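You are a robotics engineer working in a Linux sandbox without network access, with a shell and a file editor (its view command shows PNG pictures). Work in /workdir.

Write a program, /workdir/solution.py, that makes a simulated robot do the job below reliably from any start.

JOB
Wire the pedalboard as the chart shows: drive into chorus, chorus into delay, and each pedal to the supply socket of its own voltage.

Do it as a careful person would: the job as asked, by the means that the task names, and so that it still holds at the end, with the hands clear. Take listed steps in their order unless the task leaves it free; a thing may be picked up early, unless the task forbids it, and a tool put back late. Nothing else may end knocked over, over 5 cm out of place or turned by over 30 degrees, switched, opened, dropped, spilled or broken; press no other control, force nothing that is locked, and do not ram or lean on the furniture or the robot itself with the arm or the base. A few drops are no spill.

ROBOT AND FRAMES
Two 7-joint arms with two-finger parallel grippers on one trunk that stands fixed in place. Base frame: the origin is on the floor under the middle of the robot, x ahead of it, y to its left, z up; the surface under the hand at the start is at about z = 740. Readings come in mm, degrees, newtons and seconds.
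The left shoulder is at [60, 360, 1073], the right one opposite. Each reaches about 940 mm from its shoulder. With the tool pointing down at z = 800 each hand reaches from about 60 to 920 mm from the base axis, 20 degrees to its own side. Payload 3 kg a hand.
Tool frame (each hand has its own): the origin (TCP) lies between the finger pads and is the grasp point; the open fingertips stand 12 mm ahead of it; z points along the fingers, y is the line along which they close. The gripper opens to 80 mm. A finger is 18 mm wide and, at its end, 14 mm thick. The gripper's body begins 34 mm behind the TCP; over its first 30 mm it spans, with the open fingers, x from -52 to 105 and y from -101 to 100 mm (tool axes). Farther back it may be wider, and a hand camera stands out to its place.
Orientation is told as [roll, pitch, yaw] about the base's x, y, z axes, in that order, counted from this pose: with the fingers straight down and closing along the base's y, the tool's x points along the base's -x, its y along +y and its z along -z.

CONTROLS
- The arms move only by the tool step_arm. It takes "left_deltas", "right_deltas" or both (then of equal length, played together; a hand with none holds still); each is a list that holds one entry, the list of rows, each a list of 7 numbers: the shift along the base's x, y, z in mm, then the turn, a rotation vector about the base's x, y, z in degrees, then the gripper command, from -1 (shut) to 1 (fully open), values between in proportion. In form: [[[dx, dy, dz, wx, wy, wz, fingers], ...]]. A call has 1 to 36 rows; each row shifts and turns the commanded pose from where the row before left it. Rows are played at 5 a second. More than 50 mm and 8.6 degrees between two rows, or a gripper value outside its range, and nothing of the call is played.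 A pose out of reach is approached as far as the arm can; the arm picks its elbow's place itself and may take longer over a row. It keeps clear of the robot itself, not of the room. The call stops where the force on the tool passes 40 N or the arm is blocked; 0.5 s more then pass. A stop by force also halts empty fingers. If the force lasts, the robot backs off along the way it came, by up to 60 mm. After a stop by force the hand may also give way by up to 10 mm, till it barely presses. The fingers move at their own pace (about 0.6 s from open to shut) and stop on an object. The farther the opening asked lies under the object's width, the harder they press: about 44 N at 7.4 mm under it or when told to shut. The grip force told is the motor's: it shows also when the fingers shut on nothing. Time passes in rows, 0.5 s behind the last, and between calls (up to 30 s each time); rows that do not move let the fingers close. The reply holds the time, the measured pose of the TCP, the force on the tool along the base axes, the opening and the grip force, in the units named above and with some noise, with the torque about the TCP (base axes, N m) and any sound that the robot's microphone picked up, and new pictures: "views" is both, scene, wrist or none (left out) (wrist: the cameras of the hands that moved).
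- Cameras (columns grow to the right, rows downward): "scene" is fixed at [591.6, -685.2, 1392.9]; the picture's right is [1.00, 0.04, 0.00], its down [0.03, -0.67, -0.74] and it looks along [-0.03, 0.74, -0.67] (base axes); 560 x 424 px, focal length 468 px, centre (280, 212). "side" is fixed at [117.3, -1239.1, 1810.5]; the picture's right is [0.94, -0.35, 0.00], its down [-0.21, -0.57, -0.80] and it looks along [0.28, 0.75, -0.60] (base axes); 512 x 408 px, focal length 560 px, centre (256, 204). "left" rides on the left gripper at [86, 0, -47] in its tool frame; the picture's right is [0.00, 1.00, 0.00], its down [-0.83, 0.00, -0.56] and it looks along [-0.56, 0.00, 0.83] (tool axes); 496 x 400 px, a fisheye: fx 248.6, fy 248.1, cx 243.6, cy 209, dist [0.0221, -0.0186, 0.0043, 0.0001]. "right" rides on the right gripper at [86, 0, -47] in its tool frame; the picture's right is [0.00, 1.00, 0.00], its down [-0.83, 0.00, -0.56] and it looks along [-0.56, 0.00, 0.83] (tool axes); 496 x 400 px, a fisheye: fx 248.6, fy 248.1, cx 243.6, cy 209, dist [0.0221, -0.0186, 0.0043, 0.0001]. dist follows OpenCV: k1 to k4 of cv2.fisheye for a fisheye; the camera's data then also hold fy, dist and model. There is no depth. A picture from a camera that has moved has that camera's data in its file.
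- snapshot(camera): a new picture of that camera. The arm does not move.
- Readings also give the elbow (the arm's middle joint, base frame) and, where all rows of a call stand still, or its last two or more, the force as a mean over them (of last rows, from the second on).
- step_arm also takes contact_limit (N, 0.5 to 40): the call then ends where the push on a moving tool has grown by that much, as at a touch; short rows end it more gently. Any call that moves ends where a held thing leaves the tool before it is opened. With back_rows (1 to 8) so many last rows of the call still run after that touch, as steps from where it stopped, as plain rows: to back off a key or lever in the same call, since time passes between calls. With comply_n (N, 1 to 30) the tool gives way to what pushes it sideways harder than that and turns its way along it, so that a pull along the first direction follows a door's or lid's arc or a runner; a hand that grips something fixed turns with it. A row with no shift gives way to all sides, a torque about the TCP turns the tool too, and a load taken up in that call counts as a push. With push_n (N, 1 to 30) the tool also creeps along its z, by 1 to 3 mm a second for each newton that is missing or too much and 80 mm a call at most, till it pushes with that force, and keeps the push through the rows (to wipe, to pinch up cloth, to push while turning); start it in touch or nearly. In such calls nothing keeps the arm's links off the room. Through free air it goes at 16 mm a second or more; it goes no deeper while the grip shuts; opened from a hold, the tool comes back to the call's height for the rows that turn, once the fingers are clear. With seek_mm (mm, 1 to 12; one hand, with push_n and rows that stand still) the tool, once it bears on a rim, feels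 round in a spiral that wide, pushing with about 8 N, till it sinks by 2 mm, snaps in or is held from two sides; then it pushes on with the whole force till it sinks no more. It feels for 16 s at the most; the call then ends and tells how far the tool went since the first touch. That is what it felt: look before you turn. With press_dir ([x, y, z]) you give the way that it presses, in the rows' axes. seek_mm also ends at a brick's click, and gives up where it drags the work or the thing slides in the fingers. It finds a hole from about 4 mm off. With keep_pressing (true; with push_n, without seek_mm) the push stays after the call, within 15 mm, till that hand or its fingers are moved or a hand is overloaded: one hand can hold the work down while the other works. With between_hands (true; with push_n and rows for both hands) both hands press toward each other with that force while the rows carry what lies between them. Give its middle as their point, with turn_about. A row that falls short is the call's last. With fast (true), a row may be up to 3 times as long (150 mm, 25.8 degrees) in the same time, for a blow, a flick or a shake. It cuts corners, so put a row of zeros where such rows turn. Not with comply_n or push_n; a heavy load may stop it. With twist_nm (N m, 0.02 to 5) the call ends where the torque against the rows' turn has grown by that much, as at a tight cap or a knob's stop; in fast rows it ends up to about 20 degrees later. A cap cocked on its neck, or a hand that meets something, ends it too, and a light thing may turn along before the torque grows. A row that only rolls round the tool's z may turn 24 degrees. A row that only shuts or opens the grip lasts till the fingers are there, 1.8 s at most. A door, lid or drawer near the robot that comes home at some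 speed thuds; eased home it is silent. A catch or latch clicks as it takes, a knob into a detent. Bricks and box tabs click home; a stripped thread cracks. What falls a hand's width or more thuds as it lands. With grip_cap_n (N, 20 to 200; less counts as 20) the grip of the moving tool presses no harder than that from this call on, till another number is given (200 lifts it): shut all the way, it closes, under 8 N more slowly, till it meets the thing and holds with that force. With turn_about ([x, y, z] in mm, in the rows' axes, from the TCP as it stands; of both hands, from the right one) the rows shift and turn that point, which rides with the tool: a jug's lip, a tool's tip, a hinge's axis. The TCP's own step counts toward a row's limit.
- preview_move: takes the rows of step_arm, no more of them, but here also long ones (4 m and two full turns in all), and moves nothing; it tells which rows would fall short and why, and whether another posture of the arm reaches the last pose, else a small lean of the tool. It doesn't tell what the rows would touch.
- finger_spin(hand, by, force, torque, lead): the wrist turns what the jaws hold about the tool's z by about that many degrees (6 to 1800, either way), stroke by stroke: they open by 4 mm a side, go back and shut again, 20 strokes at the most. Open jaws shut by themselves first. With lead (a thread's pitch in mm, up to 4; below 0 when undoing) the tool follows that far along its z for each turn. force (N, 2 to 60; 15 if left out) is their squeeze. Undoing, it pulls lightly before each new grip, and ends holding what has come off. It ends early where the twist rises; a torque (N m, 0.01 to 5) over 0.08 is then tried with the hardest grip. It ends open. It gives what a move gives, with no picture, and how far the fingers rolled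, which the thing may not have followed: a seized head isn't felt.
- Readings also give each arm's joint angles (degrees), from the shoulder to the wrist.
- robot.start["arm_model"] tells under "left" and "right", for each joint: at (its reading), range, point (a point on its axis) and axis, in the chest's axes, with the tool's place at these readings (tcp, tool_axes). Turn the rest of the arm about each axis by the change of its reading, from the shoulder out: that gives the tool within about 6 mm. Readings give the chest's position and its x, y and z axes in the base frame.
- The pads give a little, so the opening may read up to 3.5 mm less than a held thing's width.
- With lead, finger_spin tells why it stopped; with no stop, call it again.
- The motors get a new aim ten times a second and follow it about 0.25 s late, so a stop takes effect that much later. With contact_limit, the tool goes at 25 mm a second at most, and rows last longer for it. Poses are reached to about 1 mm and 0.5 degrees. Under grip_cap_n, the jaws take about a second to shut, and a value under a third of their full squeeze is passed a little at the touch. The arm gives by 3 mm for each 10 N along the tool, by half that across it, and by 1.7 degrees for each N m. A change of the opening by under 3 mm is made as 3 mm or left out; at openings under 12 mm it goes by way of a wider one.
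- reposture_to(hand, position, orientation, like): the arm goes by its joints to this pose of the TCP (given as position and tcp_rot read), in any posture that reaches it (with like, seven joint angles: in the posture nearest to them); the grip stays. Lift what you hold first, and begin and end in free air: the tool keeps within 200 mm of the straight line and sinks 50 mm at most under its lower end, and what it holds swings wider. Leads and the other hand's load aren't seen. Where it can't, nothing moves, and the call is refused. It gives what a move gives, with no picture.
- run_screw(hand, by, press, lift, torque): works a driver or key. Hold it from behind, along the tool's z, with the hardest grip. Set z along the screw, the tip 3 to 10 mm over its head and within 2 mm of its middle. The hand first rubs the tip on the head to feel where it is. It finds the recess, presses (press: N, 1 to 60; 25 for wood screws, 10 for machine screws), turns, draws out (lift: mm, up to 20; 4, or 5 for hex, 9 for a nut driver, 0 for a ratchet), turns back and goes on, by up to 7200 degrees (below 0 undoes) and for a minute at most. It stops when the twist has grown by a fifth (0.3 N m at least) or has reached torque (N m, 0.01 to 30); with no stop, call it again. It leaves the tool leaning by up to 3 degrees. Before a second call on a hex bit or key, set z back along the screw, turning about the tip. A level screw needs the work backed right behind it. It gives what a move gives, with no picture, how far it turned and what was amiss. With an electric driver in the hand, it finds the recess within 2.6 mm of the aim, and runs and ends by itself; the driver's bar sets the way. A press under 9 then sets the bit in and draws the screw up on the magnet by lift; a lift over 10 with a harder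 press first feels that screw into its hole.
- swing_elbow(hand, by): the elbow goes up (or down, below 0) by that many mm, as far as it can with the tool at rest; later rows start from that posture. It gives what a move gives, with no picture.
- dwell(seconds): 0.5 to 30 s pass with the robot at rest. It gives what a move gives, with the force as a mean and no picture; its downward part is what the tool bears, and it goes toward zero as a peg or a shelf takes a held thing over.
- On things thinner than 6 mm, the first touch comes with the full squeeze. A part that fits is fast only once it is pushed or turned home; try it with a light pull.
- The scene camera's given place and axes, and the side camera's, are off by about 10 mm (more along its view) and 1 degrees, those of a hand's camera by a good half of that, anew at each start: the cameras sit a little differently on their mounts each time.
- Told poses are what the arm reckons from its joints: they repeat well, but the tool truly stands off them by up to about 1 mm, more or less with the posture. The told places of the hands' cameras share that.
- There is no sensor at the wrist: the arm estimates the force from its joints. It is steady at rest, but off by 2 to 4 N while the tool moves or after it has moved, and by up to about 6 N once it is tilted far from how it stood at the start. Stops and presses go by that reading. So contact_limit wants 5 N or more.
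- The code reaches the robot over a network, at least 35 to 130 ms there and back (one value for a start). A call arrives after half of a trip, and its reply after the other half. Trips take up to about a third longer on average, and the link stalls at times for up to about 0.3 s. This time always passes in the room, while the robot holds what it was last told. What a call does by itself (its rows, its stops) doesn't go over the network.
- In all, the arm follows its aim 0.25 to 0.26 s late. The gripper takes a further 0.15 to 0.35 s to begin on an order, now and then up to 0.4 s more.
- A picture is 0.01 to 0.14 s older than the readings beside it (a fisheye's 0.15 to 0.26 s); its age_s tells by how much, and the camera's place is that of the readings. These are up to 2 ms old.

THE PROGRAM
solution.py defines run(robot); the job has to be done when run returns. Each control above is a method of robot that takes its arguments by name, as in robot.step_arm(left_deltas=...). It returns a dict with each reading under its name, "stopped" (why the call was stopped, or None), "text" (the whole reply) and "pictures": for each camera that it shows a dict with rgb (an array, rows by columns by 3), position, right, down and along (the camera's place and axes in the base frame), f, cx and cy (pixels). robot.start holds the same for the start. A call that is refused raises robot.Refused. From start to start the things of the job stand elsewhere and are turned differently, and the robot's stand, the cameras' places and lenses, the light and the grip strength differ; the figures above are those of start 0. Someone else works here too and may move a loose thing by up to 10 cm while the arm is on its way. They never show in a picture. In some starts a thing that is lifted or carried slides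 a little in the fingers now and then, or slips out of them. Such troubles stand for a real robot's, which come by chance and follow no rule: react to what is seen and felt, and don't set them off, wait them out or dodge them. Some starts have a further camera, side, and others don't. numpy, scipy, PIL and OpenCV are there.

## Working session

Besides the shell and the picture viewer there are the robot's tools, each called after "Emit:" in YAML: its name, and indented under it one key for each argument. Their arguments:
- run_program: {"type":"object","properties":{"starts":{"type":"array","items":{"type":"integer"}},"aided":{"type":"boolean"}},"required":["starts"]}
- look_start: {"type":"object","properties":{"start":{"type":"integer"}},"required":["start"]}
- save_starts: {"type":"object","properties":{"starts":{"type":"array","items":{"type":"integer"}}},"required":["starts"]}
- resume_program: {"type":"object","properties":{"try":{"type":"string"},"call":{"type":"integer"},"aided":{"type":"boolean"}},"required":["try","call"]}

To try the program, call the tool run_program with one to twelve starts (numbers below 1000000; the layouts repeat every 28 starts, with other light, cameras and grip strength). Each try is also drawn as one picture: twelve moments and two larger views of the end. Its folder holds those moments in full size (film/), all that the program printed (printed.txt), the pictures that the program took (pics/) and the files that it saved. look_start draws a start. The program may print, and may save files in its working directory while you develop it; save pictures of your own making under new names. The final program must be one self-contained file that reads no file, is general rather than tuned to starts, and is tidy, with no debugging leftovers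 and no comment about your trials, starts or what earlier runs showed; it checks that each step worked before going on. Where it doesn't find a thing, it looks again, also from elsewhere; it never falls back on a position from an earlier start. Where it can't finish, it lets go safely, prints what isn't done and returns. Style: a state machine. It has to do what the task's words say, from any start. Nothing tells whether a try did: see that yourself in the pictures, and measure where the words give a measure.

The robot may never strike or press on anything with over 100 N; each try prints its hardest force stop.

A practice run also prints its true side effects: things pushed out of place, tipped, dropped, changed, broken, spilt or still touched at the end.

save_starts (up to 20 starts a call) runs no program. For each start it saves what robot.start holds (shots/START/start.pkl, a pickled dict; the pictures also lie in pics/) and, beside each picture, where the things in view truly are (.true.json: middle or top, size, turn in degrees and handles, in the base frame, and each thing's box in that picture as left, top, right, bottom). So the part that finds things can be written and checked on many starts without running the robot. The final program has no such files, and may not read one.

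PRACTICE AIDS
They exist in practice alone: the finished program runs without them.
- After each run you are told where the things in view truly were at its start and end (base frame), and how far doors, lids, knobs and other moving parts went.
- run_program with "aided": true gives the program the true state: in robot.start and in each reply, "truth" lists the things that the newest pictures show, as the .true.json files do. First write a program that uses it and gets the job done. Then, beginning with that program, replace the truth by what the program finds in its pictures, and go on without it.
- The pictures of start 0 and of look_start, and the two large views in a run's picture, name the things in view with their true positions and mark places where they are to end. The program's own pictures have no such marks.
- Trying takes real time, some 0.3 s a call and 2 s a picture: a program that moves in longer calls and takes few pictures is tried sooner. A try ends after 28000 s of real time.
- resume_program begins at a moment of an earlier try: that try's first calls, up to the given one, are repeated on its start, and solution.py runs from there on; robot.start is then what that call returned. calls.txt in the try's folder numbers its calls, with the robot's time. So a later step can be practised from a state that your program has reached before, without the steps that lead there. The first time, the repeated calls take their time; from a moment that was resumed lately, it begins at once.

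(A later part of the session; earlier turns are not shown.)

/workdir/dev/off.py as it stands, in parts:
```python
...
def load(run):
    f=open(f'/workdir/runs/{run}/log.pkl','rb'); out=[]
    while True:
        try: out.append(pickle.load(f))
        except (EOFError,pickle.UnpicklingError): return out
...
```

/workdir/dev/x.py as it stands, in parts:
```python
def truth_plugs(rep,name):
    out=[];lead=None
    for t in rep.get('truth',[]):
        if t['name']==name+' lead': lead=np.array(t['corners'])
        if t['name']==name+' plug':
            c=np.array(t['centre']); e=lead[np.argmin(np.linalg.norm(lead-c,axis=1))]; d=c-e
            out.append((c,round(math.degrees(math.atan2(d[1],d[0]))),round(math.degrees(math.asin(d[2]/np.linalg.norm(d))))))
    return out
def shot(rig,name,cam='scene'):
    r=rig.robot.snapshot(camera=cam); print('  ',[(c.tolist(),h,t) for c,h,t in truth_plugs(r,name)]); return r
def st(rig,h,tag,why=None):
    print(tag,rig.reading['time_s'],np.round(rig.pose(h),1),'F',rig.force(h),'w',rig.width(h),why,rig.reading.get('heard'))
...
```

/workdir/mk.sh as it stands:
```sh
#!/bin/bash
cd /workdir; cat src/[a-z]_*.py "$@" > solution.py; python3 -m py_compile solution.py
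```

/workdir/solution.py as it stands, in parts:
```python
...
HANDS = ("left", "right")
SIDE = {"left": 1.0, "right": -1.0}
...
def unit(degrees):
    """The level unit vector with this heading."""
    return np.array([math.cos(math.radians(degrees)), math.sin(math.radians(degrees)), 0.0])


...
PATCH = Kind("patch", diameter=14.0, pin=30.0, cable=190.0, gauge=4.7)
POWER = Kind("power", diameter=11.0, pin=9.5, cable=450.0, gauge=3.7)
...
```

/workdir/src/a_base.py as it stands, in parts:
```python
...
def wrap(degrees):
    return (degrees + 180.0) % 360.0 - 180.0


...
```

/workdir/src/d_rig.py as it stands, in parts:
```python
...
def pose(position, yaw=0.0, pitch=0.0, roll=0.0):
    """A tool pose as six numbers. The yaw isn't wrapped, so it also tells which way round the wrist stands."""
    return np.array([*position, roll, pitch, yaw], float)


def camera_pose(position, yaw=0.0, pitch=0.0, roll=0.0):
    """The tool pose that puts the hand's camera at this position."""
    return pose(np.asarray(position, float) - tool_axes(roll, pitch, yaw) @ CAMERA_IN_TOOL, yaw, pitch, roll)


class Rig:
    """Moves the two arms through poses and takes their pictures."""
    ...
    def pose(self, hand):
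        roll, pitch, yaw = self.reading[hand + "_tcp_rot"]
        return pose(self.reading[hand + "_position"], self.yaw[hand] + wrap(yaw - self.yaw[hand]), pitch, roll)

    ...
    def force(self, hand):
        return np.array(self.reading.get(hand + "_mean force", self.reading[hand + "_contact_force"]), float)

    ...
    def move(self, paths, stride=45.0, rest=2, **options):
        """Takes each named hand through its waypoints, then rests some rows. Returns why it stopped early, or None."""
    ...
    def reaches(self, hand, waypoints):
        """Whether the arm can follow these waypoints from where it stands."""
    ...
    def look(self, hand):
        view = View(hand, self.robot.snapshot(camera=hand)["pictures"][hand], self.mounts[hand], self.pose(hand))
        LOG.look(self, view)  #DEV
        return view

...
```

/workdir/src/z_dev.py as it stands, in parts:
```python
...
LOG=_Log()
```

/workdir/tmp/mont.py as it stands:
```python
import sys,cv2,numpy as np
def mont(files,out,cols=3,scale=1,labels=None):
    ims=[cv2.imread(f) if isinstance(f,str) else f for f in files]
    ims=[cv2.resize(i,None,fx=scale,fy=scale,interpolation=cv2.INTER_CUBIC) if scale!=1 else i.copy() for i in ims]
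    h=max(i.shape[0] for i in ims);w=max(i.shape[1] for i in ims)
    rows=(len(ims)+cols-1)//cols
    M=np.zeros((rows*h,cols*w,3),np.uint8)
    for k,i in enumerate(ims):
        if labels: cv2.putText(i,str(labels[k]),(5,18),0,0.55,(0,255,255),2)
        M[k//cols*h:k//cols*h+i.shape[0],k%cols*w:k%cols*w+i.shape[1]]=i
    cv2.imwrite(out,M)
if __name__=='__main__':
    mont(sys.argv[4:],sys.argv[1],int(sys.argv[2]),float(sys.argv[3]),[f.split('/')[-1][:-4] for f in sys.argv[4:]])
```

Emit:
run_program:
  starts: [0]
  aided: true

```text
start 0: the program ran to its end; ended at 42 s after 24 calls; force stops 0; side effects: none; picture: runs/009_start0/film.png
truly, at the start (base frame, mm): patch lead middle [677.0, 201.0, 743.0]; patch plug middle [685.0, 327.0, 747.0], turned 177.0 degrees; patch plug middle [671.0, 75.0, 747.0], turned -3.0 degrees; patch lead middle [616.0, -186.0, 743.0]; patch plug middle [638.0, -62.0, 747.0], turned 170.0 degrees; patch plug middle [595.0, -310.0, 747.0], turned -10.0 degrees; power lead middle [492.0, -85.0, 742.0]; power plug middle [452.0, 157.0, 745.0], turned -171.0 degrees; power plug middle [532.0, -328.0, 745.0], turned -171.0 degrees; power lead middle [594.0, 129.0, 742.0]; power plug middle [621.0, 373.0, 745.0], turned 174.0 degrees; power plug middle [568.0, -116.0, 745.0], turned 174.0 degrees; power lead middle [650.0, 29.0, 742.0]; power plug middle [651.0, 275.0, 745.0], turned 180.0 degrees; power plug middle [649.0, -217.0, 745.0], turned 180.0 degrees; thumb wheel middle [516.0, -456.0, 758.0], turned -90.0 degrees
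truly, at the end (base frame, mm): patch lead middle [677.0, 201.0, 743.0]; patch plug middle [685.0, 327.0, 747.0], turned 177.0 degrees; patch plug middle [671.0, 75.0, 747.0], turned -3.0 degrees; patch lead middle [570.0, 9.0, 754.0]; patch plug middle [491.0, -85.0, 751.0], turned -43.0 degrees; patch plug middle [677.0, 51.0, 776.0], turned 87.0 degrees; power lead middle [491.0, -86.0, 742.0]; power plug middle [452.0, 157.0, 746.0], turned -171.0 degrees; power plug middle [532.0, -328.0, 746.0], turned 10.0 degrees; power lead middle [593.0, 129.0, 742.0]; power plug middle [621.0, 373.0, 746.0], turned -5.0 degrees; power plug middle [568.0, -116.0, 746.0], turned 178.0 degrees; power lead middle [650.0, 29.0, 742.0]; power plug middle [651.0, 275.0, 745.0], turned 180.0 degrees; power plug middle [649.0, -217.0, 745.0], turned 180.0 degrees; thumb wheel middle [516.0, -456.0, 758.0], turned -90.0 degrees
touch 9.9 [ 5.974e+02 -2.974e+02  7.523e+02  0.000e+00 -1.000e-01 -1.000e+02] F [ 1.2 -0.9  0.4] w 27.7 stopped in row 9 (right hand): the force on the tool changed by as much as was asked; the commanded pose now lies on the row's line, as far along as the tool got None
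shut 13.2 [ 5.966e+02 -2.975e+02  7.532e+02  0.000e+00 -1.000e-01 -1.000e+02] F [ 1.2  -1.03 -0.02] w 13.0 None None
up 19.2 [ 5.006e+02 -8.010e+01  1.029e+03  0.000e+00  2.000e-01  7.030e+01] F [ 0.62 -0.04 -0.65] w 13.0 None None
   [([685.0, 327.0, 747.0], 86, 0), ([671.0, 75.0, 747.0], -94, 0), ([459.0, -168.0, 827.0], -117, -82), ([505.0, -69.0, 1023.0], 69, 0)]
   [([685.0, 327.0, 747.0], 86, 0), ([671.0, 75.0, 747.0], -94, 0), ([476.0, -156.0, 823.0], -63, -86), ([505.0, -69.0, 1023.0], 69, 0)]
   [([685.0, 327.0, 747.0], 86, 0), ([671.0, 75.0, 747.0], -94, 0), ([466.0, -169.0, 827.0], -90, -82), ([505.0, -69.0, 1023.0], 69, 0)]
   [([685.0, 327.0, 747.0], 86, 0), ([671.0, 75.0, 747.0], -94, 0), ([468.0, -168.0, 772.0], 31, -78), ([505.0, -69.0, 954.0], 69, 0)]
   [([685.0, 327.0, 747.0], 86, 0), ([671.0, 75.0, 747.0], -94, 0), ([484.0, -189.0, 747.0], -79, -9), ([526.0, -20.0, 884.0], 61, 0)]
   [([685.0, 327.0, 747.0], 86, 0), ([671.0, 75.0, 747.0], -94, 0), ([481.0, -102.0, 747.0], -109, -9), ([637.0, 52.0, 804.0], 0, 2)]
aim 29.9 [ 6.339e+02  5.150e+01  7.826e+02  2.000e-01 -1.000e-01 -1.000e-01] F [ 0.33 -0.31  0.3 ] w 12.6 None None
seek 35.1 [ 6.648e+02  5.150e+01  7.827e+02 -4.000e-01  1.200e+00 -2.000e-01] F [-6.51 -1.36  0.06] w 12.6 stopped in row 4 (right hand): it sank and bears again, or is held from two sides; the commanded pose is now the measured one snap
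[('the right tool went since the first touch', [18.6, 0.0, 0.6])]
   [([685.0, 327.0, 747.0], 86, 0), ([671.0, 75.0, 747.0], -94, 0), ([491.0, -85.0, 751.0], -119, 7), ([677.0, 51.0, 776.0], 0, -2)]
off 39.2 [ 6.65e+02  5.17e+01  8.52e+02 -4.00e-01  1.20e+00 -2.00e-01] F [ 1.9  -0.14  0.87] w 21.6 None None
   [([685.0, 327.0, 747.0], 86, 0), ([671.0, 75.0, 747.0], -94, 0), ([491.0, -85.0, 751.0], -119, 7), ([677.0, 51.0, 776.0], 0, 0)]
```

```bash
cd /workdir && ls runs/009_start0/pics && python3 tmp/mont.py tmp/a.png 3 1 $(ls runs/009_start0/pics/*.png | tail -8)
```

```text
000_left.json
000_left.png
000_right.json
000_right.png
000_scene.json
000_scene.png
000_side.json
000_side.png
011_scene.json
011_scene.png
013_scene.json
013_scene.png
014_side.json
014_side.png
016_scene.json
016_scene.png
018_scene.json
018_scene.png
020_scene.json
020_scene.png
024_scene.json
024_scene.png
029_scene.json
029_scene.png
```

View /workdir/tmp/a.png

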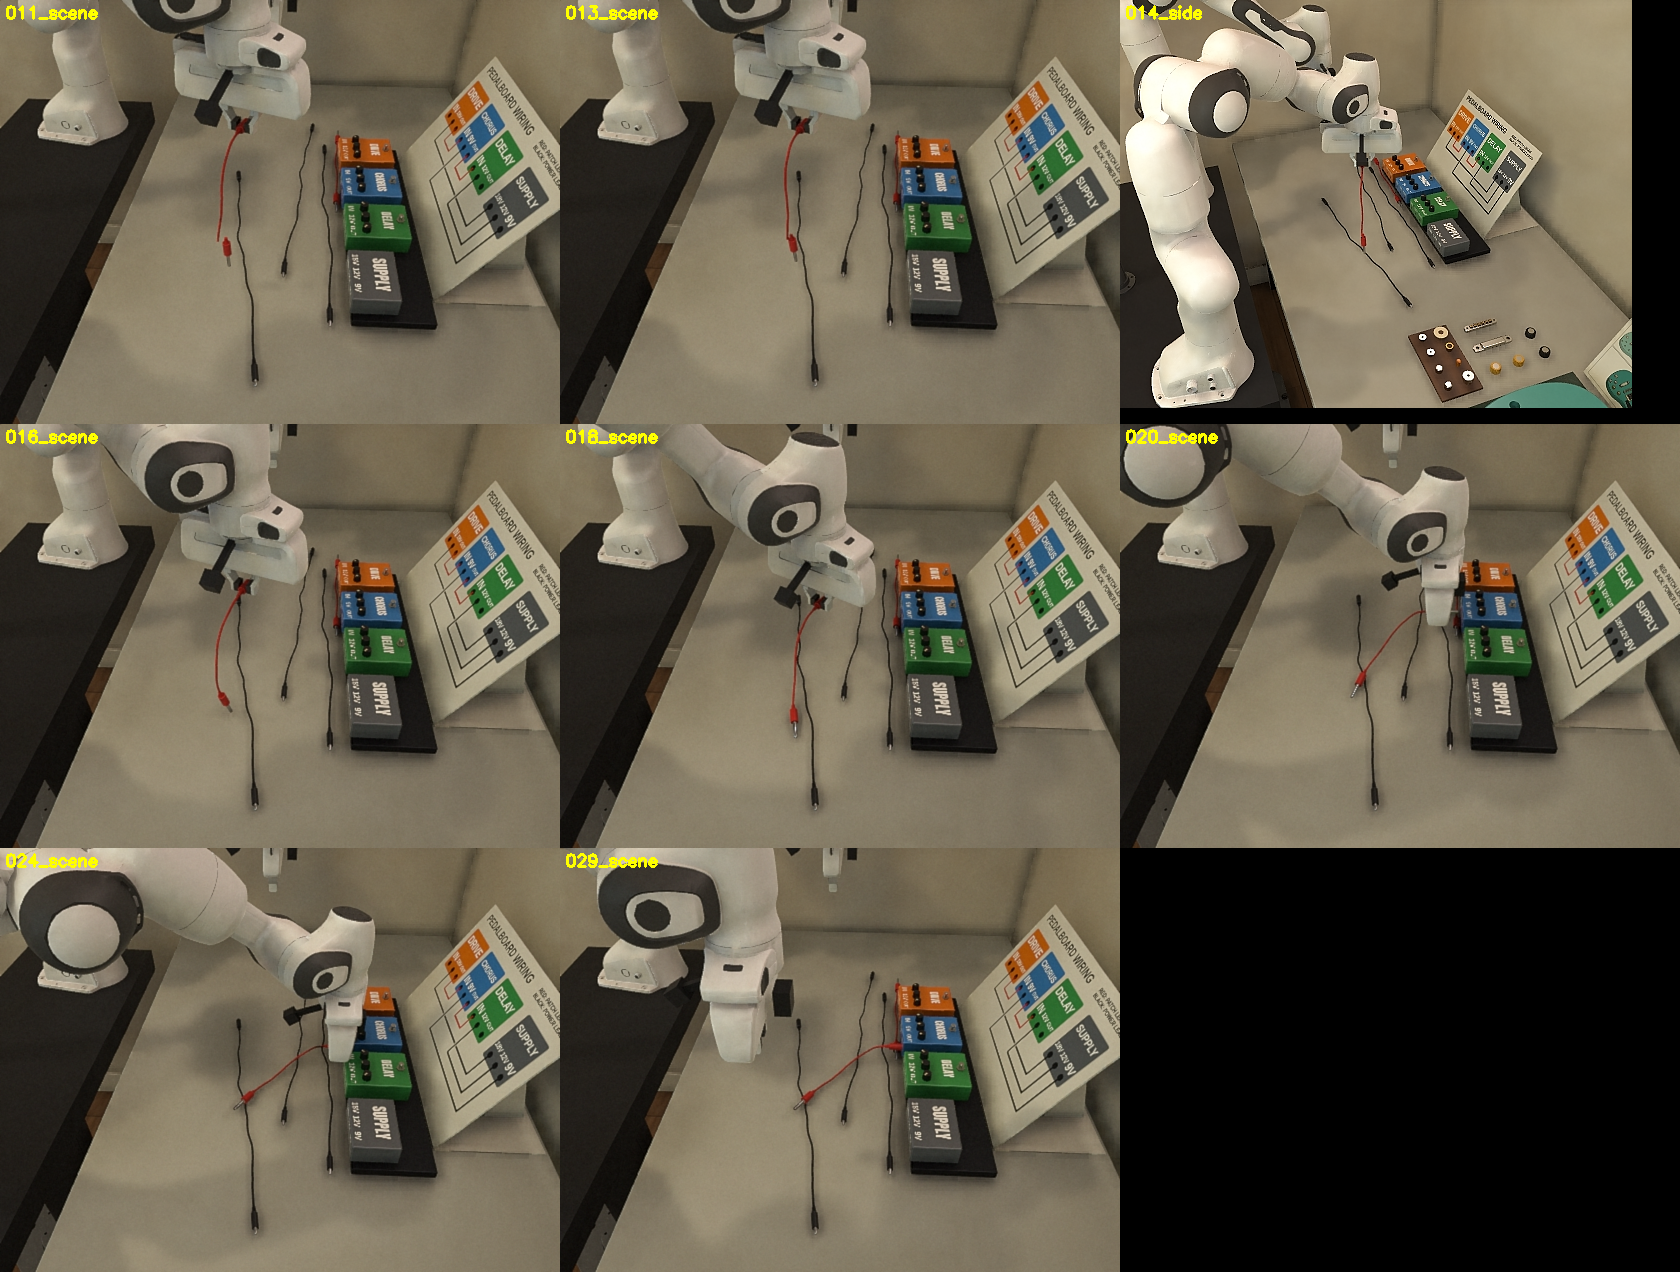

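```bash
cd /workdir && cat runs/009_start0/calls.txt | cut -c1-150
cat > dev/e6.py <<'E'
def run(robot):
    rig=Rig(LOG.wrap(robot)); h='right'; rig.opening[h]=0
    rig.move({h:[pose([600,52,800],0)]},rest=5); rig.look(h)
    for cam,yaw,pitch in (([610,200,830],-90,-20),([610,175,800],-90,-35)):
        p=camera_pose(cam,yaw,pitch); print(p,rig.reaches('left',[p]))
    rig.move({h:[pose([560,0,900],0)]})
    p=camera_pose([560,260,900],-90,-35); print(p,rig.reaches('left',[p]))
    print(rig.move({'left':[p]},rest=5)); rig.look('left'); rig.look(h); shot(rig,'patch')
E
./mk.sh dev/x.py dev/e6.py
```

```text
1 1.9 s step_arm
2 5.6 s step_arm
3 7.4 s step_arm
4 9.9 s step_arm
5 11.1 s step_arm
6 13.2 s step_arm
7 19.2 s step_arm
8 19.4 s snapshot
9 21.0 s step_arm
10 21.1 s snapshot
11 21.3 s snapshot
12 22.9 s step_arm
13 23.1 s snapshot
14 24.9 s step_arm
15 25.1 s snapshot
16 27.9 s step_arm
17 28.0 s snapshot
18 29.9 s step_arm
19 35.1 s step_arm
20 35.3 s snapshot
21 37.1 s step_arm
22 39.2 s step_arm
23 42.0 s step_arm
24 42.2 s snapshot
```

Emit:
resume_program:
  try: "009_start0"
  call: 17
  aided: true

```text
start 0: the program ran to its end; ended at 37 s after 10 calls; force stops 0; side effects: pb patch1 b is still touched; picture: runs/010_start0/film.png
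truly, at the start (base frame, mm): patch lead middle [677.0, 201.0, 743.0]; patch plug middle [685.0, 327.0, 747.0], turned 177.0 degrees; patch plug middle [671.0, 75.0, 747.0], turned -3.0 degrees; patch lead middle [616.0, -186.0, 743.0]; patch plug middle [638.0, -62.0, 747.0], turned 170.0 degrees; patch plug middle [595.0, -310.0, 747.0], turned -10.0 degrees; power lead middle [492.0, -85.0, 742.0]; power plug middle [452.0, 157.0, 745.0], turned -171.0 degrees; power plug middle [532.0, -328.0, 745.0], turned -171.0 degrees; power lead middle [594.0, 129.0, 742.0]; power plug middle [621.0, 373.0, 745.0], turned 174.0 degrees; power plug middle [568.0, -116.0, 745.0], turned 174.0 degrees; power lead middle [650.0, 29.0, 742.0]; power plug middle [651.0, 275.0, 745.0], turned 180.0 degrees; power plug middle [649.0, -217.0, 745.0], turned 180.0 degrees; thumb wheel middle [516.0, -456.0, 758.0], turned -90.0 degrees
truly, at the end (base frame, mm): patch lead middle [677.0, 201.0, 743.0]; patch plug middle [685.0, 327.0, 747.0], turned 177.0 degrees; patch plug middle [671.0, 75.0, 747.0], turned -3.0 degrees; patch lead middle [490.0, -9.0, 825.0]; patch plug middle [465.0, -83.0, 748.0], turned -3.0 degrees; patch plug middle [572.0, 0.0, 894.0], turned 93.0 degrees; power lead middle [490.0, -86.0, 742.0]; power plug middle [452.0, 157.0, 746.0], turned -171.0 degrees; power plug middle [532.0, -328.0, 746.0], turned 10.0 degrees; power lead middle [593.0, 129.0, 742.0]; power plug middle [621.0, 373.0, 746.0], turned -5.0 degrees; power plug middle [568.0, -116.0, 746.0], turned 178.0 degrees; power lead middle [650.0, 29.0, 742.0]; power plug middle [651.0, 275.0, 745.0], turned 180.0 degrees; power plug middle [649.0, -217.0, 745.0], turned 180.0 degrees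; wiring chart middle [925.0, 32.0, 873.0], turned -90.0 degrees
[610.         103.11148788 815.24817915   0.         -20.
 -90.        ] True
[610.          77.59483168 810.82742744   0.         -35.
 -90.        ] True
[560.         162.59483168 910.82742744   0.         -35.
 -90.        ] True
None
   [([685.0, 327.0, 747.0], 86, 0), ([671.0, 75.0, 747.0], -94, 0), ([465.0, -83.0, 748.0], -92, -9), ([572.0, 0.0, 894.0], 0, 2)]
```

```bash
cd /workdir && ls runs/010_start0/pics/*.png; python3 tmp/mont.py tmp/a.png 3 1.3 $(ls runs/010_start0/pics/*.png | grep -v scene| tail -3)
```

```text
runs/010_start0/pics/022_scene.png
runs/010_start0/pics/024_right.png
runs/010_start0/pics/031_left.png
runs/010_start0/pics/032_right.png
runs/010_start0/pics/033_scene.png
```

View /workdir/tmp/a.png

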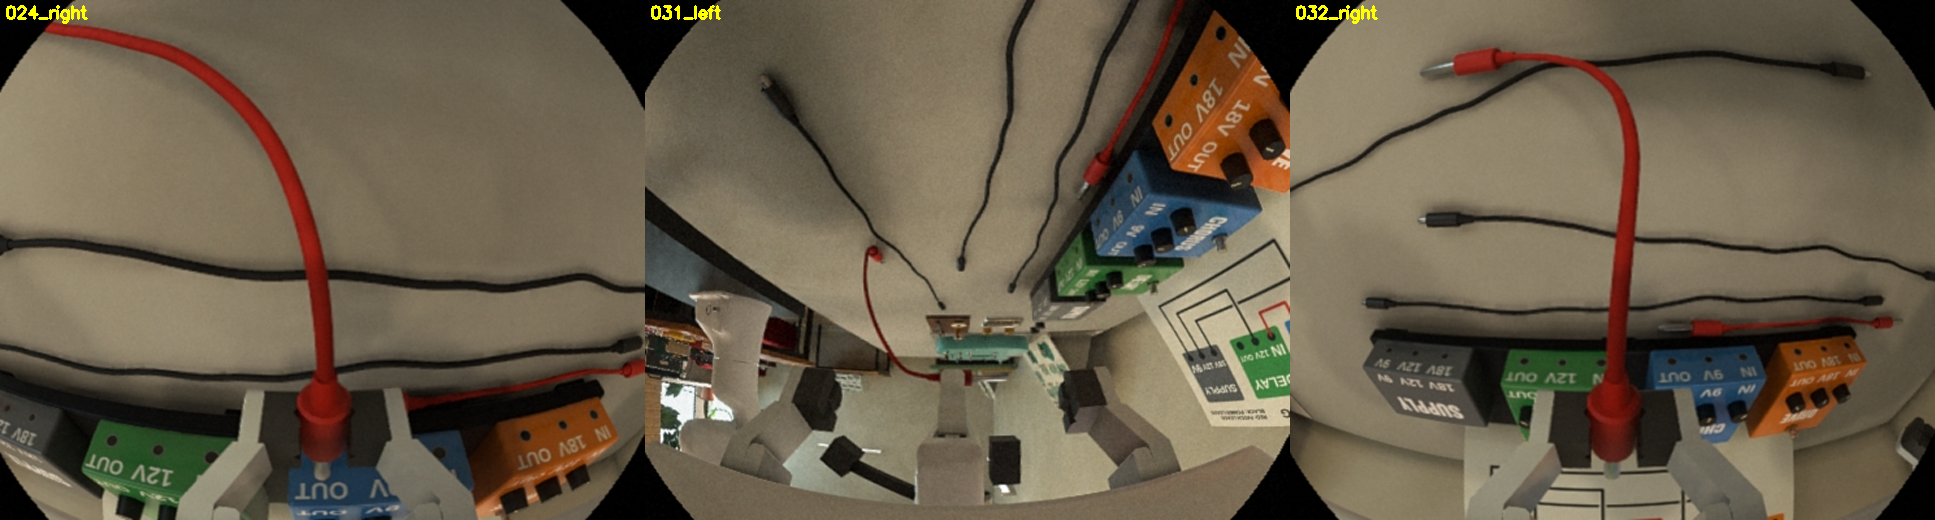

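```bash
cd /workdir && cat > dev/e7.py <<'E'
np.set_printoptions(suppress=True,precision=1)
def run(robot):
    rig=Rig(LOG.wrap(robot)); h='right'; rig.opening[h]=0
    for pitch,dy,dz,yaw in ((8,0,0,0),(-8,0,0,0),(8,0,6,0),(0,3,0,4)):
        rig.move({h:[pose([632,52+dy,782.4+dz],yaw,pitch)]},stride=12,rest=3); st(rig,h,f'aim {pitch} {dy} {dz} {yaw}')
        r=robot.snapshot(camera='scene'); print('  ',[(c.tolist(),hh,t) for c,hh,t in truth_plugs(r,'patch') if c[2]>760])
        why=rig.move({h:[]},rest=4,push_n=20,seek_mm=10,press_dir=[1,0,0]); st(rig,h,'seek',why); print([v for k,v in rig.reading.items() if 'went' in k])
        r=robot.snapshot(camera='scene'); print('  ',[(c.tolist(),hh,t) for c,hh,t in truth_plugs(r,'patch') if c[2]>760])
        p=rig.pose(h); p[0]=628
        why=rig.move({h:[p]},stride=6); st(rig,h,'out',why)
E
./mk.sh dev/x.py dev/e7.py
```

```text
(no output)
```

Emit:
resume_program:
  try: "009_start0"
  call: 17
  aided: true

```text
start 0: the program ran to its end; ended at 79 s after 20 calls; force stops 0; side effects: pb patch1 b is still touched; picture: runs/011_start0/film.png
truly, at the start (base frame, mm): patch lead middle [677.0, 201.0, 743.0]; patch plug middle [685.0, 327.0, 747.0], turned 177.0 degrees; patch plug middle [671.0, 75.0, 747.0], turned -3.0 degrees; patch lead middle [616.0, -186.0, 743.0]; patch plug middle [638.0, -62.0, 747.0], turned 170.0 degrees; patch plug middle [595.0, -310.0, 747.0], turned -10.0 degrees; power lead middle [492.0, -85.0, 742.0]; power plug middle [452.0, 157.0, 745.0], turned -171.0 degrees; power plug middle [532.0, -328.0, 745.0], turned -171.0 degrees; power lead middle [594.0, 129.0, 742.0]; power plug middle [621.0, 373.0, 745.0], turned 174.0 degrees; power plug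 middle [568.0, -116.0, 745.0], turned 174.0 degrees; power lead middle [650.0, 29.0, 742.0]; power plug middle [651.0, 275.0, 745.0], turned 180.0 degrees; power plug middle [649.0, -217.0, 745.0], turned 180.0 degrees; thumb wheel middle [516.0, -456.0, 758.0], turned -90.0 degrees
truly, at the end (base frame, mm): patch lead middle [677.0, 201.0, 743.0]; patch plug middle [685.0, 327.0, 747.0], turned 177.0 degrees; patch plug middle [671.0, 75.0, 747.0], turned -3.0 degrees; patch lead middle [536.0, 5.0, 750.0]; patch plug middle [473.0, -98.0, 747.0], turned -16.0 degrees; patch plug middle [641.0, 50.0, 774.0], turned 110.0 degrees; power lead middle [491.0, -85.0, 742.0]; power plug middle [452.0, 158.0, 746.0], turned -172.0 degrees; power plug middle [532.0, -327.0, 746.0], turned -172.0 degrees; power lead middle [593.0, 129.0, 742.0]; power plug middle [621.0, 373.0, 746.0], turned -5.0 degrees; power plug middle [568.0, -116.0, 746.0], turned 178.0 degrees; power lead middle [650.0, 29.0, 742.0]; power plug middle [651.0, 275.0, 745.0], turned 180.0 degrees; power plug middle [649.0, -217.0, 745.0], turned 180.0 degrees; wiring chart middle [925.0, 32.0, 873.0], turned -90.0 degrees
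aim 8 0 0 0 30.1 [632.2  51.5 783.    0.2   8.1   0.1] F [ 1.3 -0.1  0.2] w 12.6 None None
   [([644.0, 51.0, 775.0], 0, -7)]
seek 35.7 [643.5  51.3 787.5   0.    8.7   0.1] F [-6.8 -1.3  1.3] w 12.6 stopped in row 4 (right hand): it sank and bears again, or is held from two sides; the commanded pose is now the measured one None
[[7.5, -0.9, 5.4]]
   [([655.0, 51.0, 780.0], 0, -7)]
out 37.5 [627.9  51.  787.3   0.    8.8   0.2] F [ 1.4 -0.1  0.4] w 12.6 None None
aim -8 0 0 0 39.4 [632.7  52.5 782.8   0.   -8.1  -0.1] F [1.9 0.3 0.5] w 12.6 None None
   [([646.0, 52.0, 779.0], 0, 9)]
seek 47.9 [641.4  51.7 776.3  -0.5  -6.2  -0.3] F [-7.1  0.1  0.8] w 12.6 stopped in row 4 (right hand): it sank and bears again, or is held from two sides; the commanded pose is now the measured one None
[[6.9, -1.1, -6.1]]
   [([654.0, 51.0, 772.0], -2, 9)]
out 49.6 [628.6  52.1 775.5  -0.5  -6.3  -0.4] F [ 2.   0.7 -0.2] w 12.6 None None
aim 8 0 6 0 51.2 [631.5  51.9 789.   -0.2   8.1  -0.1] F [ 3.6 -0.1  1.5] w 12.6 None None
   [([643.0, 52.0, 782.0], 0, -6)]
seek 64.4 [645.1  51.9 785.7  -0.9   8.2  -0.2] F [-6.5 -0.9 -0.5] w 12.6 stopped in row 4 (right hand): it sank and bears again, or is held from two sides; the commanded pose is now the measured one None
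[[1.9, 0.2, -1.2]]
   [([656.0, 51.0, 778.0], -2, -6)]
out 66.1 [628.5  51.7 785.8  -0.9   8.3  -0.2] F [ 1.2 -0.7 -0.9] w 13.0 None None
aim 0 3 0 4 67.8 [631.7  55.1 782.4  -0.1  -0.1   4. ] F [ 2.9 -0.1 -1.2] w 13.0 None None
   [([644.0, 56.0, 777.0], 4, 4)]
seek 77.6 [644.1  49.6 779.3   0.1   0.5   3.1] F [-6.8 -0.6  1.1] w 12.6 stopped in row 4 (right hand): it sank and bears again, or is held from two sides; the commanded pose is now the measured one None
[[9.0, -6.4, -2.2]]
   [([656.0, 50.0, 774.0], 4, 4)]
out 79.4 [628.2  49.6 779.3   0.    0.5   3.1] F [ 0.3 -0.7  1. ] w 12.6 None None
```

```bash
cd /workdir && cat > dev/e7.py <<'E'
np.set_printoptions(suppress=True,precision=1)
def run(robot):
    rig=Rig(LOG.wrap(robot)); h='right'; rig.opening[h]=0
    def tr():
        r=robot.snapshot(camera='scene'); print('  ',[(c.tolist(),hh,t) for c,hh,t in truth_plugs(r,'patch') if c[2]>760])
    for pitch,dy,dz,yaw in ((9,0,0,0),(-8,0,0,0),(5,1,3,0),(-2,0,-2,0)):
        rig.move({h:[pose([632,52+dy,782.4+dz],yaw,pitch)]},stride=12,rest=3); st(rig,h,f'aim {pitch} {dy} {dz} {yaw}'); tr()
        why=rig.move({h:[]},rest=4,push_n=20,seek_mm=10,press_dir=[1,0,0]); st(rig,h,'seek',why[30:70]); print(rig.reading[h+'_wrist_torque'])
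        for k in range(2):
            p=rig.pose(h)
            if p[0]>660: break
            p[4]-=math.degrees((p[2]-782.6)/40); p[2]=782.6; p[1]=51.7
            rig.move({h:[p]},stride=2,rest=1); st(rig,h,'straight'); tr()
            why=rig.move({h:[]},rest=4,push_n=20,seek_mm=3,press_dir=[1,0,0]); st(rig,h,'seek',why[30:70])
        tr()
        p=rig.pose(h); p[0]=628
        why=rig.move({h:[p]},stride=6); st(rig,h,'out',why)
E
./mk.sh dev/x.py dev/e7.py
```

```text
(no output)
```

Emit:
resume_program:
  try: "009_start0"
  call: 17
  aided: true

```text
start 0: the program ran to its end; ended at 120 s after 32 calls; force stops 0; side effects: pb patch1 b is still touched; picture: runs/012_start0/film.png
truly, at the start (base frame, mm): patch lead middle [677.0, 201.0, 743.0]; patch plug middle [685.0, 327.0, 747.0], turned 177.0 degrees; patch plug middle [671.0, 75.0, 747.0], turned -3.0 degrees; patch lead middle [616.0, -186.0, 743.0]; patch plug middle [638.0, -62.0, 747.0], turned 170.0 degrees; patch plug middle [595.0, -310.0, 747.0], turned -10.0 degrees; power lead middle [492.0, -85.0, 742.0]; power plug middle [452.0, 157.0, 745.0], turned -171.0 degrees; power plug middle [532.0, -328.0, 745.0], turned -171.0 degrees; power lead middle [594.0, 129.0, 742.0]; power plug middle [621.0, 373.0, 745.0], turned 174.0 degrees; power plug middle [568.0, -116.0, 745.0], turned 174.0 degrees; power lead middle [650.0, 29.0, 742.0]; power plug middle [651.0, 275.0, 745.0], turned 180.0 degrees; power plug middle [649.0, -217.0, 745.0], turned 180.0 degrees; thumb wheel middle [516.0, -456.0, 758.0], turned -90.0 degrees
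truly, at the end (base frame, mm): patch lead middle [677.0, 201.0, 743.0]; patch plug middle [685.0, 327.0, 747.0], turned 177.0 degrees; patch plug middle [671.0, 75.0, 747.0], turned -3.0 degrees; patch lead middle [545.0, 17.0, 752.0]; patch plug middle [490.0, -86.0, 751.0], turned -41.0 degrees; patch plug middle [640.0, 51.0, 775.0], turned 87.0 degrees; power lead middle [491.0, -85.0, 742.0]; power plug middle [452.0, 157.0, 746.0], turned -171.0 degrees; power plug middle [532.0, -328.0, 746.0], turned 10.0 degrees; power lead middle [593.0, 129.0, 742.0]; power plug middle [621.0, 373.0, 746.0], turned -5.0 degrees; power plug middle [568.0, -116.0, 746.0], turned 178.0 degrees; power lead middle [650.0, 29.0, 742.0]; power plug middle [651.0, 275.0, 745.0], turned 180.0 degrees; power plug middle [649.0, -217.0, 745.0], turned 180.0 degrees; wiring chart middle [925.0, 32.0, 873.0], turned -90.0 degrees
aim 9 0 0 0 29.9 [632.3  51.7 782.7   0.2   9.3   0.1] F [ 0.9 -0.3  0.5] w 12.6 None None
   [([644.0, 52.0, 775.0], 0, -7)]
seek 36.8 [643.3  51.7 788.6  -0.3  10.2  -0.4] F [-7.8 -0.6  1. ] w 12.6  it sank and bears again, or is held fro None
[-0.04, 0.01, 0.09]
straight 38.2 [642.9  51.8 782.8  -0.1   1.8  -0.4] F [ 0.4 -1.3  1.6] w 12.6 None None
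   [([655.0, 52.0, 776.0], 0, -2)]
seek 41.7 [653.7  51.6 782.8  -0.9   2.   -0.4] F [-6.6 -1.8  2.1] w 12.6  it sank and bears again, or is held fro None
straight 42.7 [653.7  51.6 782.8  -0.9   2.   -0.4] F [0.6 0.7 0.2] w 12.6 None None
   [([666.0, 51.0, 776.0], -2, -2)]
seek 57.1 [665.3  51.5 782.3  -0.1   4.9   0.1] F [-8.2  1.   0.9] w 12.6  it sank and bears again, or is held fro snap
   [([677.0, 51.0, 776.0], 0, -2)]
out 59.7 [628.1  50.7 782.1  -0.2   5.    0.1] F [ 0.8 -0.2  1.7] w 12.6 None pop
aim -8 0 0 0 61.3 [632.4  53.  782.3   0.   -8.1  -0.1] F [3.8 0.6 0.1] w 12.6 None None
   [([645.0, 53.0, 779.0], 0, 11)]
seek 78.3 [641.2  52.1 773.4   0.   -7.2  -0.8] F [-6.7  0.3  0.4] w 12.6  it sank and bears again, or is held fro None
[-0.31, -0.05, 0.03]
straight 80.1 [640.9  51.8 782.7  -0.1   5.8  -0.6] F [-1.4 -0.9  1.3] w 12.6 None None
   [([652.0, 51.0, 777.0], -2, 0)]
seek 83.6 [653.6  51.9 782.5  -0.2   5.6  -0.4] F [-8.2 -1.7  1.4] w 12.6  it sank and bears again, or is held fro None
straight 84.6 [653.6  51.8 782.6  -0.2   5.8  -0.4] F [ 4.   1.3 -0.7] w 12.6 None None
   [([665.0, 51.0, 777.0], -2, 0)]
seek 92.2 [654.5  52.  782.3  -1.    6.8  -0.7] F [-8.1 -0.2  0.5] w 12.6  it sank and bears again, or is held fro None
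   [([666.0, 52.0, 776.0], 0, -2)]
out 94.4 [628.7  52.1 782.2  -1.    7.   -0.8] F [ 1.6 -0.3  2.4] w 12.6 None None
aim 5 1 3 0 95.8 [631.8  53.4 785.5  -0.1   4.9   0.1] F [0.1 0.1 1.1] w 12.6 None None
   [([643.0, 53.0, 780.0], 0, 2)]
seek 103.0 [665.6  51.4 782.3  -0.8   5.8  -0.1] F [-8.4 -1.8 -0.1] w 12.6  it sank and bears again, or is held fro snap
[-0.05, 0.1, 0.05]
   [([677.0, 51.0, 776.0], 0, -2)]
out 105.5 [628.1  51.6 782.7  -0.8   5.9  -0.1] F [1.9 1.3 0. ] w 12.6 None pop
aim -2 0 -2 0 107.0 [631.8  52.1 779.9   0.1  -1.9  -0.2] F [ 2.4  1.5 -0.5] w 12.6 None None
   [([644.0, 52.0, 775.0], 0, 6)]
seek 117.8 [665.3  51.4 782.3  -0.6   2.8  -0.1] F [-7.4 -0.4 -1.4] w 12.6  it sank and bears again, or is held fro snap
[0.08, -0.13, 0.03]
   [([677.0, 51.0, 776.0], 0, 0)]
out 120.4 [628.5  51.3 781.6  -0.6   2.9  -0.1] F [ 0.8  0.2 -0. ] w 12.6 None pop
```

```bash
cd /workdir && cat > dev/e7.py <<'E'
np.set_printoptions(suppress=True,precision=1)
def run(robot):
    rig=Rig(LOG.wrap(robot)); h='right'; rig.opening[h]=0
    def tr():
        r=robot.snapshot(camera='scene'); print('  ',[(c.tolist(),hh,t) for c,hh,t in truth_plugs(r,'patch') if c[2]>760])
    for pitch,dy,dz,yaw in ((2,0,0,0),(-1.5,0,-2.5,0)):
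        rig.move({h:[pose([634,51.7+dy,782.4+dz],yaw,pitch)]},stride=12,rest=3); st(rig,h,f'aim {pitch} {dy} {dz} {yaw}'); tr()
        out=[]
        for k in range(13):
            r=robot.step_arm(right_deltas=[[[3,0,0,0,0,0,-1]]+[[0,0,0,0,0,0,-1]]*2],views='none'); rig.reading=r
            out.append((637+3*k,r['right_position'][0],rig.force(h).round(0).tolist(),r.get('heard')))
            if r['stopped'] or rig.force(h)[0]<-30: break
        print(out); tr()
        robot.step_arm(right_deltas=[[[-3,0,0,0,0,0,-1]]*(k+2)+[[0,0,0,0,0,0,-1]]*2],views='none')
        rig.move({h:[]})
E
./mk.sh dev/x.py dev/e7.py
```

```text
(no output)
```

Emit:
resume_program:
  try: "009_start0"
  call: 17
  aided: true

```text
start 0: the program ran to its end; ended at 67 s after 31 calls; force stops 1, the hardest at 40 N; side effects: pb patch1 b is still touched; picture: runs/013_start0/film.png
truly, at the start (base frame, mm): patch lead middle [677.0, 201.0, 743.0]; patch plug middle [685.0, 327.0, 747.0], turned 177.0 degrees; patch plug middle [671.0, 75.0, 747.0], turned -3.0 degrees; patch lead middle [616.0, -186.0, 743.0]; patch plug middle [638.0, -62.0, 747.0], turned 170.0 degrees; patch plug middle [595.0, -310.0, 747.0], turned -10.0 degrees; power lead middle [492.0, -85.0, 742.0]; power plug middle [452.0, 157.0, 745.0], turned -171.0 degrees; power plug middle [532.0, -328.0, 745.0], turned -171.0 degrees; power lead middle [594.0, 129.0, 742.0]; power plug middle [621.0, 373.0, 745.0], turned 174.0 degrees; power plug middle [568.0, -116.0, 745.0], turned 174.0 degrees; power lead middle [650.0, 29.0, 742.0]; power plug middle [651.0, 275.0, 745.0], turned 180.0 degrees; power plug middle [649.0, -217.0, 745.0], turned 180.0 degrees; thumb wheel middle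 [516.0, -456.0, 758.0], turned -90.0 degrees
truly, at the end (base frame, mm): patch lead middle [677.0, 201.0, 743.0]; patch plug middle [685.0, 327.0, 747.0], turned 177.0 degrees; patch plug middle [671.0, 75.0, 747.0], turned -3.0 degrees; patch lead middle [538.0, 18.0, 749.0]; patch plug middle [490.0, -87.0, 751.0], turned -39.0 degrees; patch plug middle [631.0, 52.0, 773.0], turned 112.0 degrees; power lead middle [490.0, -86.0, 742.0]; power plug middle [452.0, 157.0, 746.0], turned -171.0 degrees; power plug middle [532.0, -328.0, 746.0], turned 10.0 degrees; power lead middle [593.0, 129.0, 742.0]; power plug middle [621.0, 373.0, 746.0], turned -5.0 degrees; power plug middle [568.0, -116.0, 746.0], turned 178.0 degrees; power lead middle [650.0, 29.0, 742.0]; power plug middle [651.0, 275.0, 745.0], turned 180.0 degrees; power plug middle [649.0, -217.0, 745.0], turned 180.0 degrees; wiring chart middle [925.0, 32.0, 873.0], turned -90.0 degrees
aim 2 0 0 0 29.9 [634.3  51.  782.3   0.2   2.3   0. ] F [1.  0.  0.3] w 12.6 None None
   [([646.0, 51.0, 776.0], 0, -2)]
[(637, 637.2, [0.0, -1.0, 1.0], None), (640, 640.5, [0.0, -1.0, 1.0], None), (643, 643.5, [-0.0, -1.0, 0.0], None), (646, 645.9, [-3.0, -3.0, 2.0], None), (649, 649.1, [-2.0, -2.0, 2.0], None), (652, 651.1, [-4.0, -2.0, 2.0], None), (655, 652.0, [-11.0, -4.0, 4.0], None), (658, 653.7, [-14.0, -4.0, 5.0], None), (661, 658.7, [-12.0, -3.0, 3.0], None), (664, 661.8, [-11.0, -5.0, 3.0], None), (667, 664.5, [-10.0, -5.0, 3.0], 'snap'), (670, 664.9, [-20.0, -8.0, 6.0], None), (673, 665.0, [-28.0, -9.0, 8.0], None)]
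   [([677.0, 51.0, 776.0], -2, 0)]
aim -1.5 0 -2.5 0 52.6 [634.   51.5 780.2   0.1  -1.6  -0.1] F [ 2.2 -0.9 -0.8] w 12.6 None None
   [([646.0, 51.0, 775.0], -2, 4)]
[(637, 636.9, [2.0, -1.0, -1.0], None), (640, 640.4, [2.0, -1.0, -2.0], None), (643, 643.0, [1.0, -2.0, -1.0], None), (646, 643.6, [-7.0, -4.0, 1.0], None), (649, 644.6, [-12.0, -5.0, 2.0], None), (652, 644.7, [-20.0, -8.0, 5.0], None), (655, 645.0, [-27.0, -8.0, 7.0], None), (658, 645.5, [-35.0, -11.0, 8.0], None)]
   [([657.0, 52.0, 774.0], 0, 4)]
```

```bash
cd /workdir
cat > dev/e8.py <<'E'
np.set_printoptions(suppress=True,precision=1)
def grab2(rig,h,xy,yaw,opening,up):
    rig.opening[h]=opening
    rig.move({h:[pose([*xy,830],yaw),pose([*xy,768],yaw)]}); st(rig,h,'above')
    why=rig.move({h:[pose([*xy,745],yaw)]},stride=2,contact_limit=6); st(rig,h,'touch')
    p=rig.pose(h); p[2]=max(p[2]+0.7,752.3+up)
    rig.move({h:[p]}); rig.opening[h]=0; rig.move({h:[]},rest=5); st(rig,h,'shut'); return rig.pose(h)[2]
def put2(rig,h,sock,kind,dz):
    x=sock[0]-kind.nose-4; z=sock[2]+dz
    rig.move({h:[pose([x,sock[1],z])]},stride=12,rest=2); st(rig,h,'aim'); rig.look(h)
    why=rig.move({h:[]},rest=4,push_n=20,seek_mm=8,press_dir=[1,0,0]); st(rig,h,'seek',why[30:70])
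    if 'snap' not in rig.sounds[-1]:
        p=rig.pose(h); p[4]-=math.degrees((p[2]-z)/40)*(kind is PATCH); p[2]=z; p[1]=sock[1]
        rig.move({h:[p]},stride=2,rest=1); p[0]=sock[0]-5
        why=rig.move({h:[p]},stride=3,contact_limit=28); st(rig,h,'push',why)
        rig.move({h:[rig.pose(h)]})
    rig.opening[h]=kind.diameter+7; rig.move({h:[]},rest=4); rig.move({h:[rig.pose(h)+[0,0,70,0,0,0]]},stride=15); st(rig,h,'off')
def lay(sock,kind,side,turn,hang,n=6):
    L=kind.cable+kind.heel; pts=[]; p=np.array([sock[0]-kind.nose-4,sock[1],0.]); arc=min(L*0.6,260)
    ts=np.linspace(0,L-90,n+1)
    for k,t in enumerate(ts):
        yaw=-side*turn*min(1,t/arc)
        if k: p=p-unit((yaw+pts[-1][5])/2)*ts[1]
        pts.append(pose([p[0],p[1],812+(hang-72)*(t/ts[-1])**1.3],yaw))
    return pts[::-1]
def run(robot):
    rig=Rig(LOG.wrap(robot)); park={h:pose([330,SIDE[h]*400,1050]) for h in HANDS}
    rig.move({'right':[park['right']],'left':[pose([500,0,900],-119)]}); h='left'
    z=grab2(rig,h,[497,-74],-119,28,4.3)
    rig.move({h:[pose([497,-74,812],-119),pose([570,-75,812],-65),pose([632,-4,812],0)]},stride=25); st(rig,h,'front'); shot(rig,'patch')
    put2(rig,h,[680,-4.3,776.4],PATCH,6.5)
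    h='right'
    rig.move({'left':[park['left']],h:[pose([530,-320,900],-81)]}); shot(rig,'patch')
    z=grab2(rig,h,[531,-325],-81,25,4.3)
    path=lay([680,-169.4],POWER,1,75,510); print(np.array(path))
    rig.move({h:[pose([531,-325,800],-81),path[0]]},stride=35,rest=5); st(rig,h,'up'); shot(rig,'power'); shot(rig,'power','side')
    rig.move({h:path[1:4]},stride=30); shot(rig,'power')
    rig.move({h:path[4:]},stride=30); shot(rig,'power')
    put2(rig,h,[680,-169.4,776.4],POWER,z-745.5)
    rig.move({h:[park[h]]}); r=shot(rig,'power')
E
./mk.sh dev/x.py dev/e8.py
```

```text
(no output)
```

Emit:
resume_program:
  try: "009_start0"
  call: 24
  aided: true

```text
start 0: the program crashed; ended at 78 s after 10 calls; force stops 0; side effects: pb patch1 a is still touched; picture: runs/014_start0/film.png
truly, at the start (base frame, mm): patch lead middle [677.0, 201.0, 743.0]; patch plug middle [685.0, 327.0, 747.0], turned 177.0 degrees; patch plug middle [671.0, 75.0, 747.0], turned -3.0 degrees; patch lead middle [616.0, -186.0, 743.0]; patch plug middle [638.0, -62.0, 747.0], turned 170.0 degrees; patch plug middle [595.0, -310.0, 747.0], turned -10.0 degrees; power lead middle [492.0, -85.0, 742.0]; power plug middle [452.0, 157.0, 745.0], turned -171.0 degrees; power plug middle [532.0, -328.0, 745.0], turned -171.0 degrees; power lead middle [594.0, 129.0, 742.0]; power plug middle [621.0, 373.0, 745.0], turned 174.0 degrees; power plug middle [568.0, -116.0, 745.0], turned 174.0 degrees; power lead middle [650.0, 29.0, 742.0]; power plug middle [651.0, 275.0, 745.0], turned 180.0 degrees; power plug middle [649.0, -217.0, 745.0], turned 180.0 degrees; thumb wheel middle [516.0, -456.0, 758.0], turned -90.0 degrees
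truly, at the end (base frame, mm): patch lead middle [677.0, 201.0, 743.0]; patch plug middle [685.0, 327.0, 747.0], turned 177.0 degrees; patch plug middle [671.0, 75.0, 747.0], turned -3.0 degrees; patch lead middle [593.0, 31.0, 755.0]; patch plug middle [650.0, -2.0, 775.0], turned 34.0 degrees; patch plug middle [677.0, 51.0, 776.0], turned 89.0 degrees; power lead middle [491.0, -86.0, 742.0]; power plug middle [452.0, 157.0, 746.0], turned -171.0 degrees; power plug middle [532.0, -328.0, 746.0], turned 10.0 degrees; power lead middle [593.0, 129.0, 742.0]; power plug middle [621.0, 373.0, 746.0], turned 170.0 degrees; power plug middle [568.0, -116.0, 746.0], turned 0.0 degrees; power lead middle [650.0, 29.0, 742.0]; power plug middle [651.0, 275.0, 745.0], turned 180.0 degrees; power plug middle [649.0, -217.0, 745.0], turned 180.0 degrees; wiring chart middle [925.0, 32.0, 873.0], turned -90.0 degrees
above 48.4 [ 496.7  -73.8  768.2   -0.3    0.1 -118.8] F [0.6 1.6 0.2] w 27.7 None None
touch 50.7 [ 497.7  -73.6  755.9   -0.1   -0.3 -118.8] F [0.6 1.5 0.7] w 27.7 None None
shut 54.0 [ 497.8  -73.6  756.    -0.1   -0.3 -119.3] F [0.6 1.2 0.4] w 12.6 None None
front 58.9 [631.1  -3.4 812.3   0.1   0.1  -0.1] F [-0.1  1.3 -0.3] w 12.6 None None
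   [([685.0, 327.0, 747.0], 86, 0), ([671.0, 75.0, 747.0], -94, 0), ([645.0, -4.0, 808.0], 0, 7), ([677.0, 51.0, 776.0], 0, 0)]
aim 60.6 [632.7  -4.4 783.1   0.1   0.1   0.4] F [ 0.9  1.5 -2. ] w 12.6 None None
Traceback (most recent call last):
  File "solution.py", line 756, in run
    put2(rig,h,[680,-4.3,776.4],PATCH,6.5)
    ~~~~^^^^^^^^^^^^^^^^^^^^^^^^^^^^^^^^^^
  File "solution.py", line 736, in put2
    why=rig.move({h:[]},rest=4,push_n=20,seek_mm=8,press_dir=[1,0,0]); st(rig,h,'seek',why[30:70])
                                                                                       ~~~^^^^^^^
TypeError: 'NoneType' object is not subscriptable
```

```bash
cd /workdir && python3 -c "
exec(open('dev/off.py').read())
L=load('014_start0'); print(L[-1]['reading']['text'])
"; sed -i 's/why\[30:70\]/str(why)[30:70]/' dev/e8.py; ./mk.sh dev/x.py dev/e8.py
```

```text
time_s: 78.0
left_position: [639.6, -2.2, 778.0]
left_tcp_rot: [0.2, 0.2, 0.1]
left_contact_force: [-9.9, -2.3, 1.2]
left_mean force: [-7.6, 1.59, -0.1]
left_wrist_torque: [-0.27, -0.29, -0.11]
left_width: 12.2
left_finger_force: 44.2
left_joint angles: [37.5, 47.3, -6.2, 93.1, 7.0, 40.2, 28.0]
left_elbow: [293.8, 192.0, 1227.0]
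right_position: [330.0, -399.7, 1049.9]
right_tcp_rot: [-0.1, -0.1, 0.0]
right_contact_force: [1.7, 0.9, -0.4]
right_mean force: [1.53, 0.82, -0.32]
right_wrist_torque: [-0.23, 0.08, 0.11]
right_width: 79.9
right_finger_force: 0.0
right_joint angles: [6.8, -54.1, -14.5, 165.2, -12.7, 68.4, 2.9]
right_elbow: [-144.9, -405.1, 1323.0]
left joints allow a turn about the tool's z of: [270.0, -110.0]
the left tool went since the first touch: [5.8, 2.8, -5.1]
chest position: [-0.0, -0.1, 1073.2]
chest axes: [[1.0, 0.0, 0.0002], [0.0, 1.0, 0.0001], [-0.0002, -0.0001, 1.0]]
```

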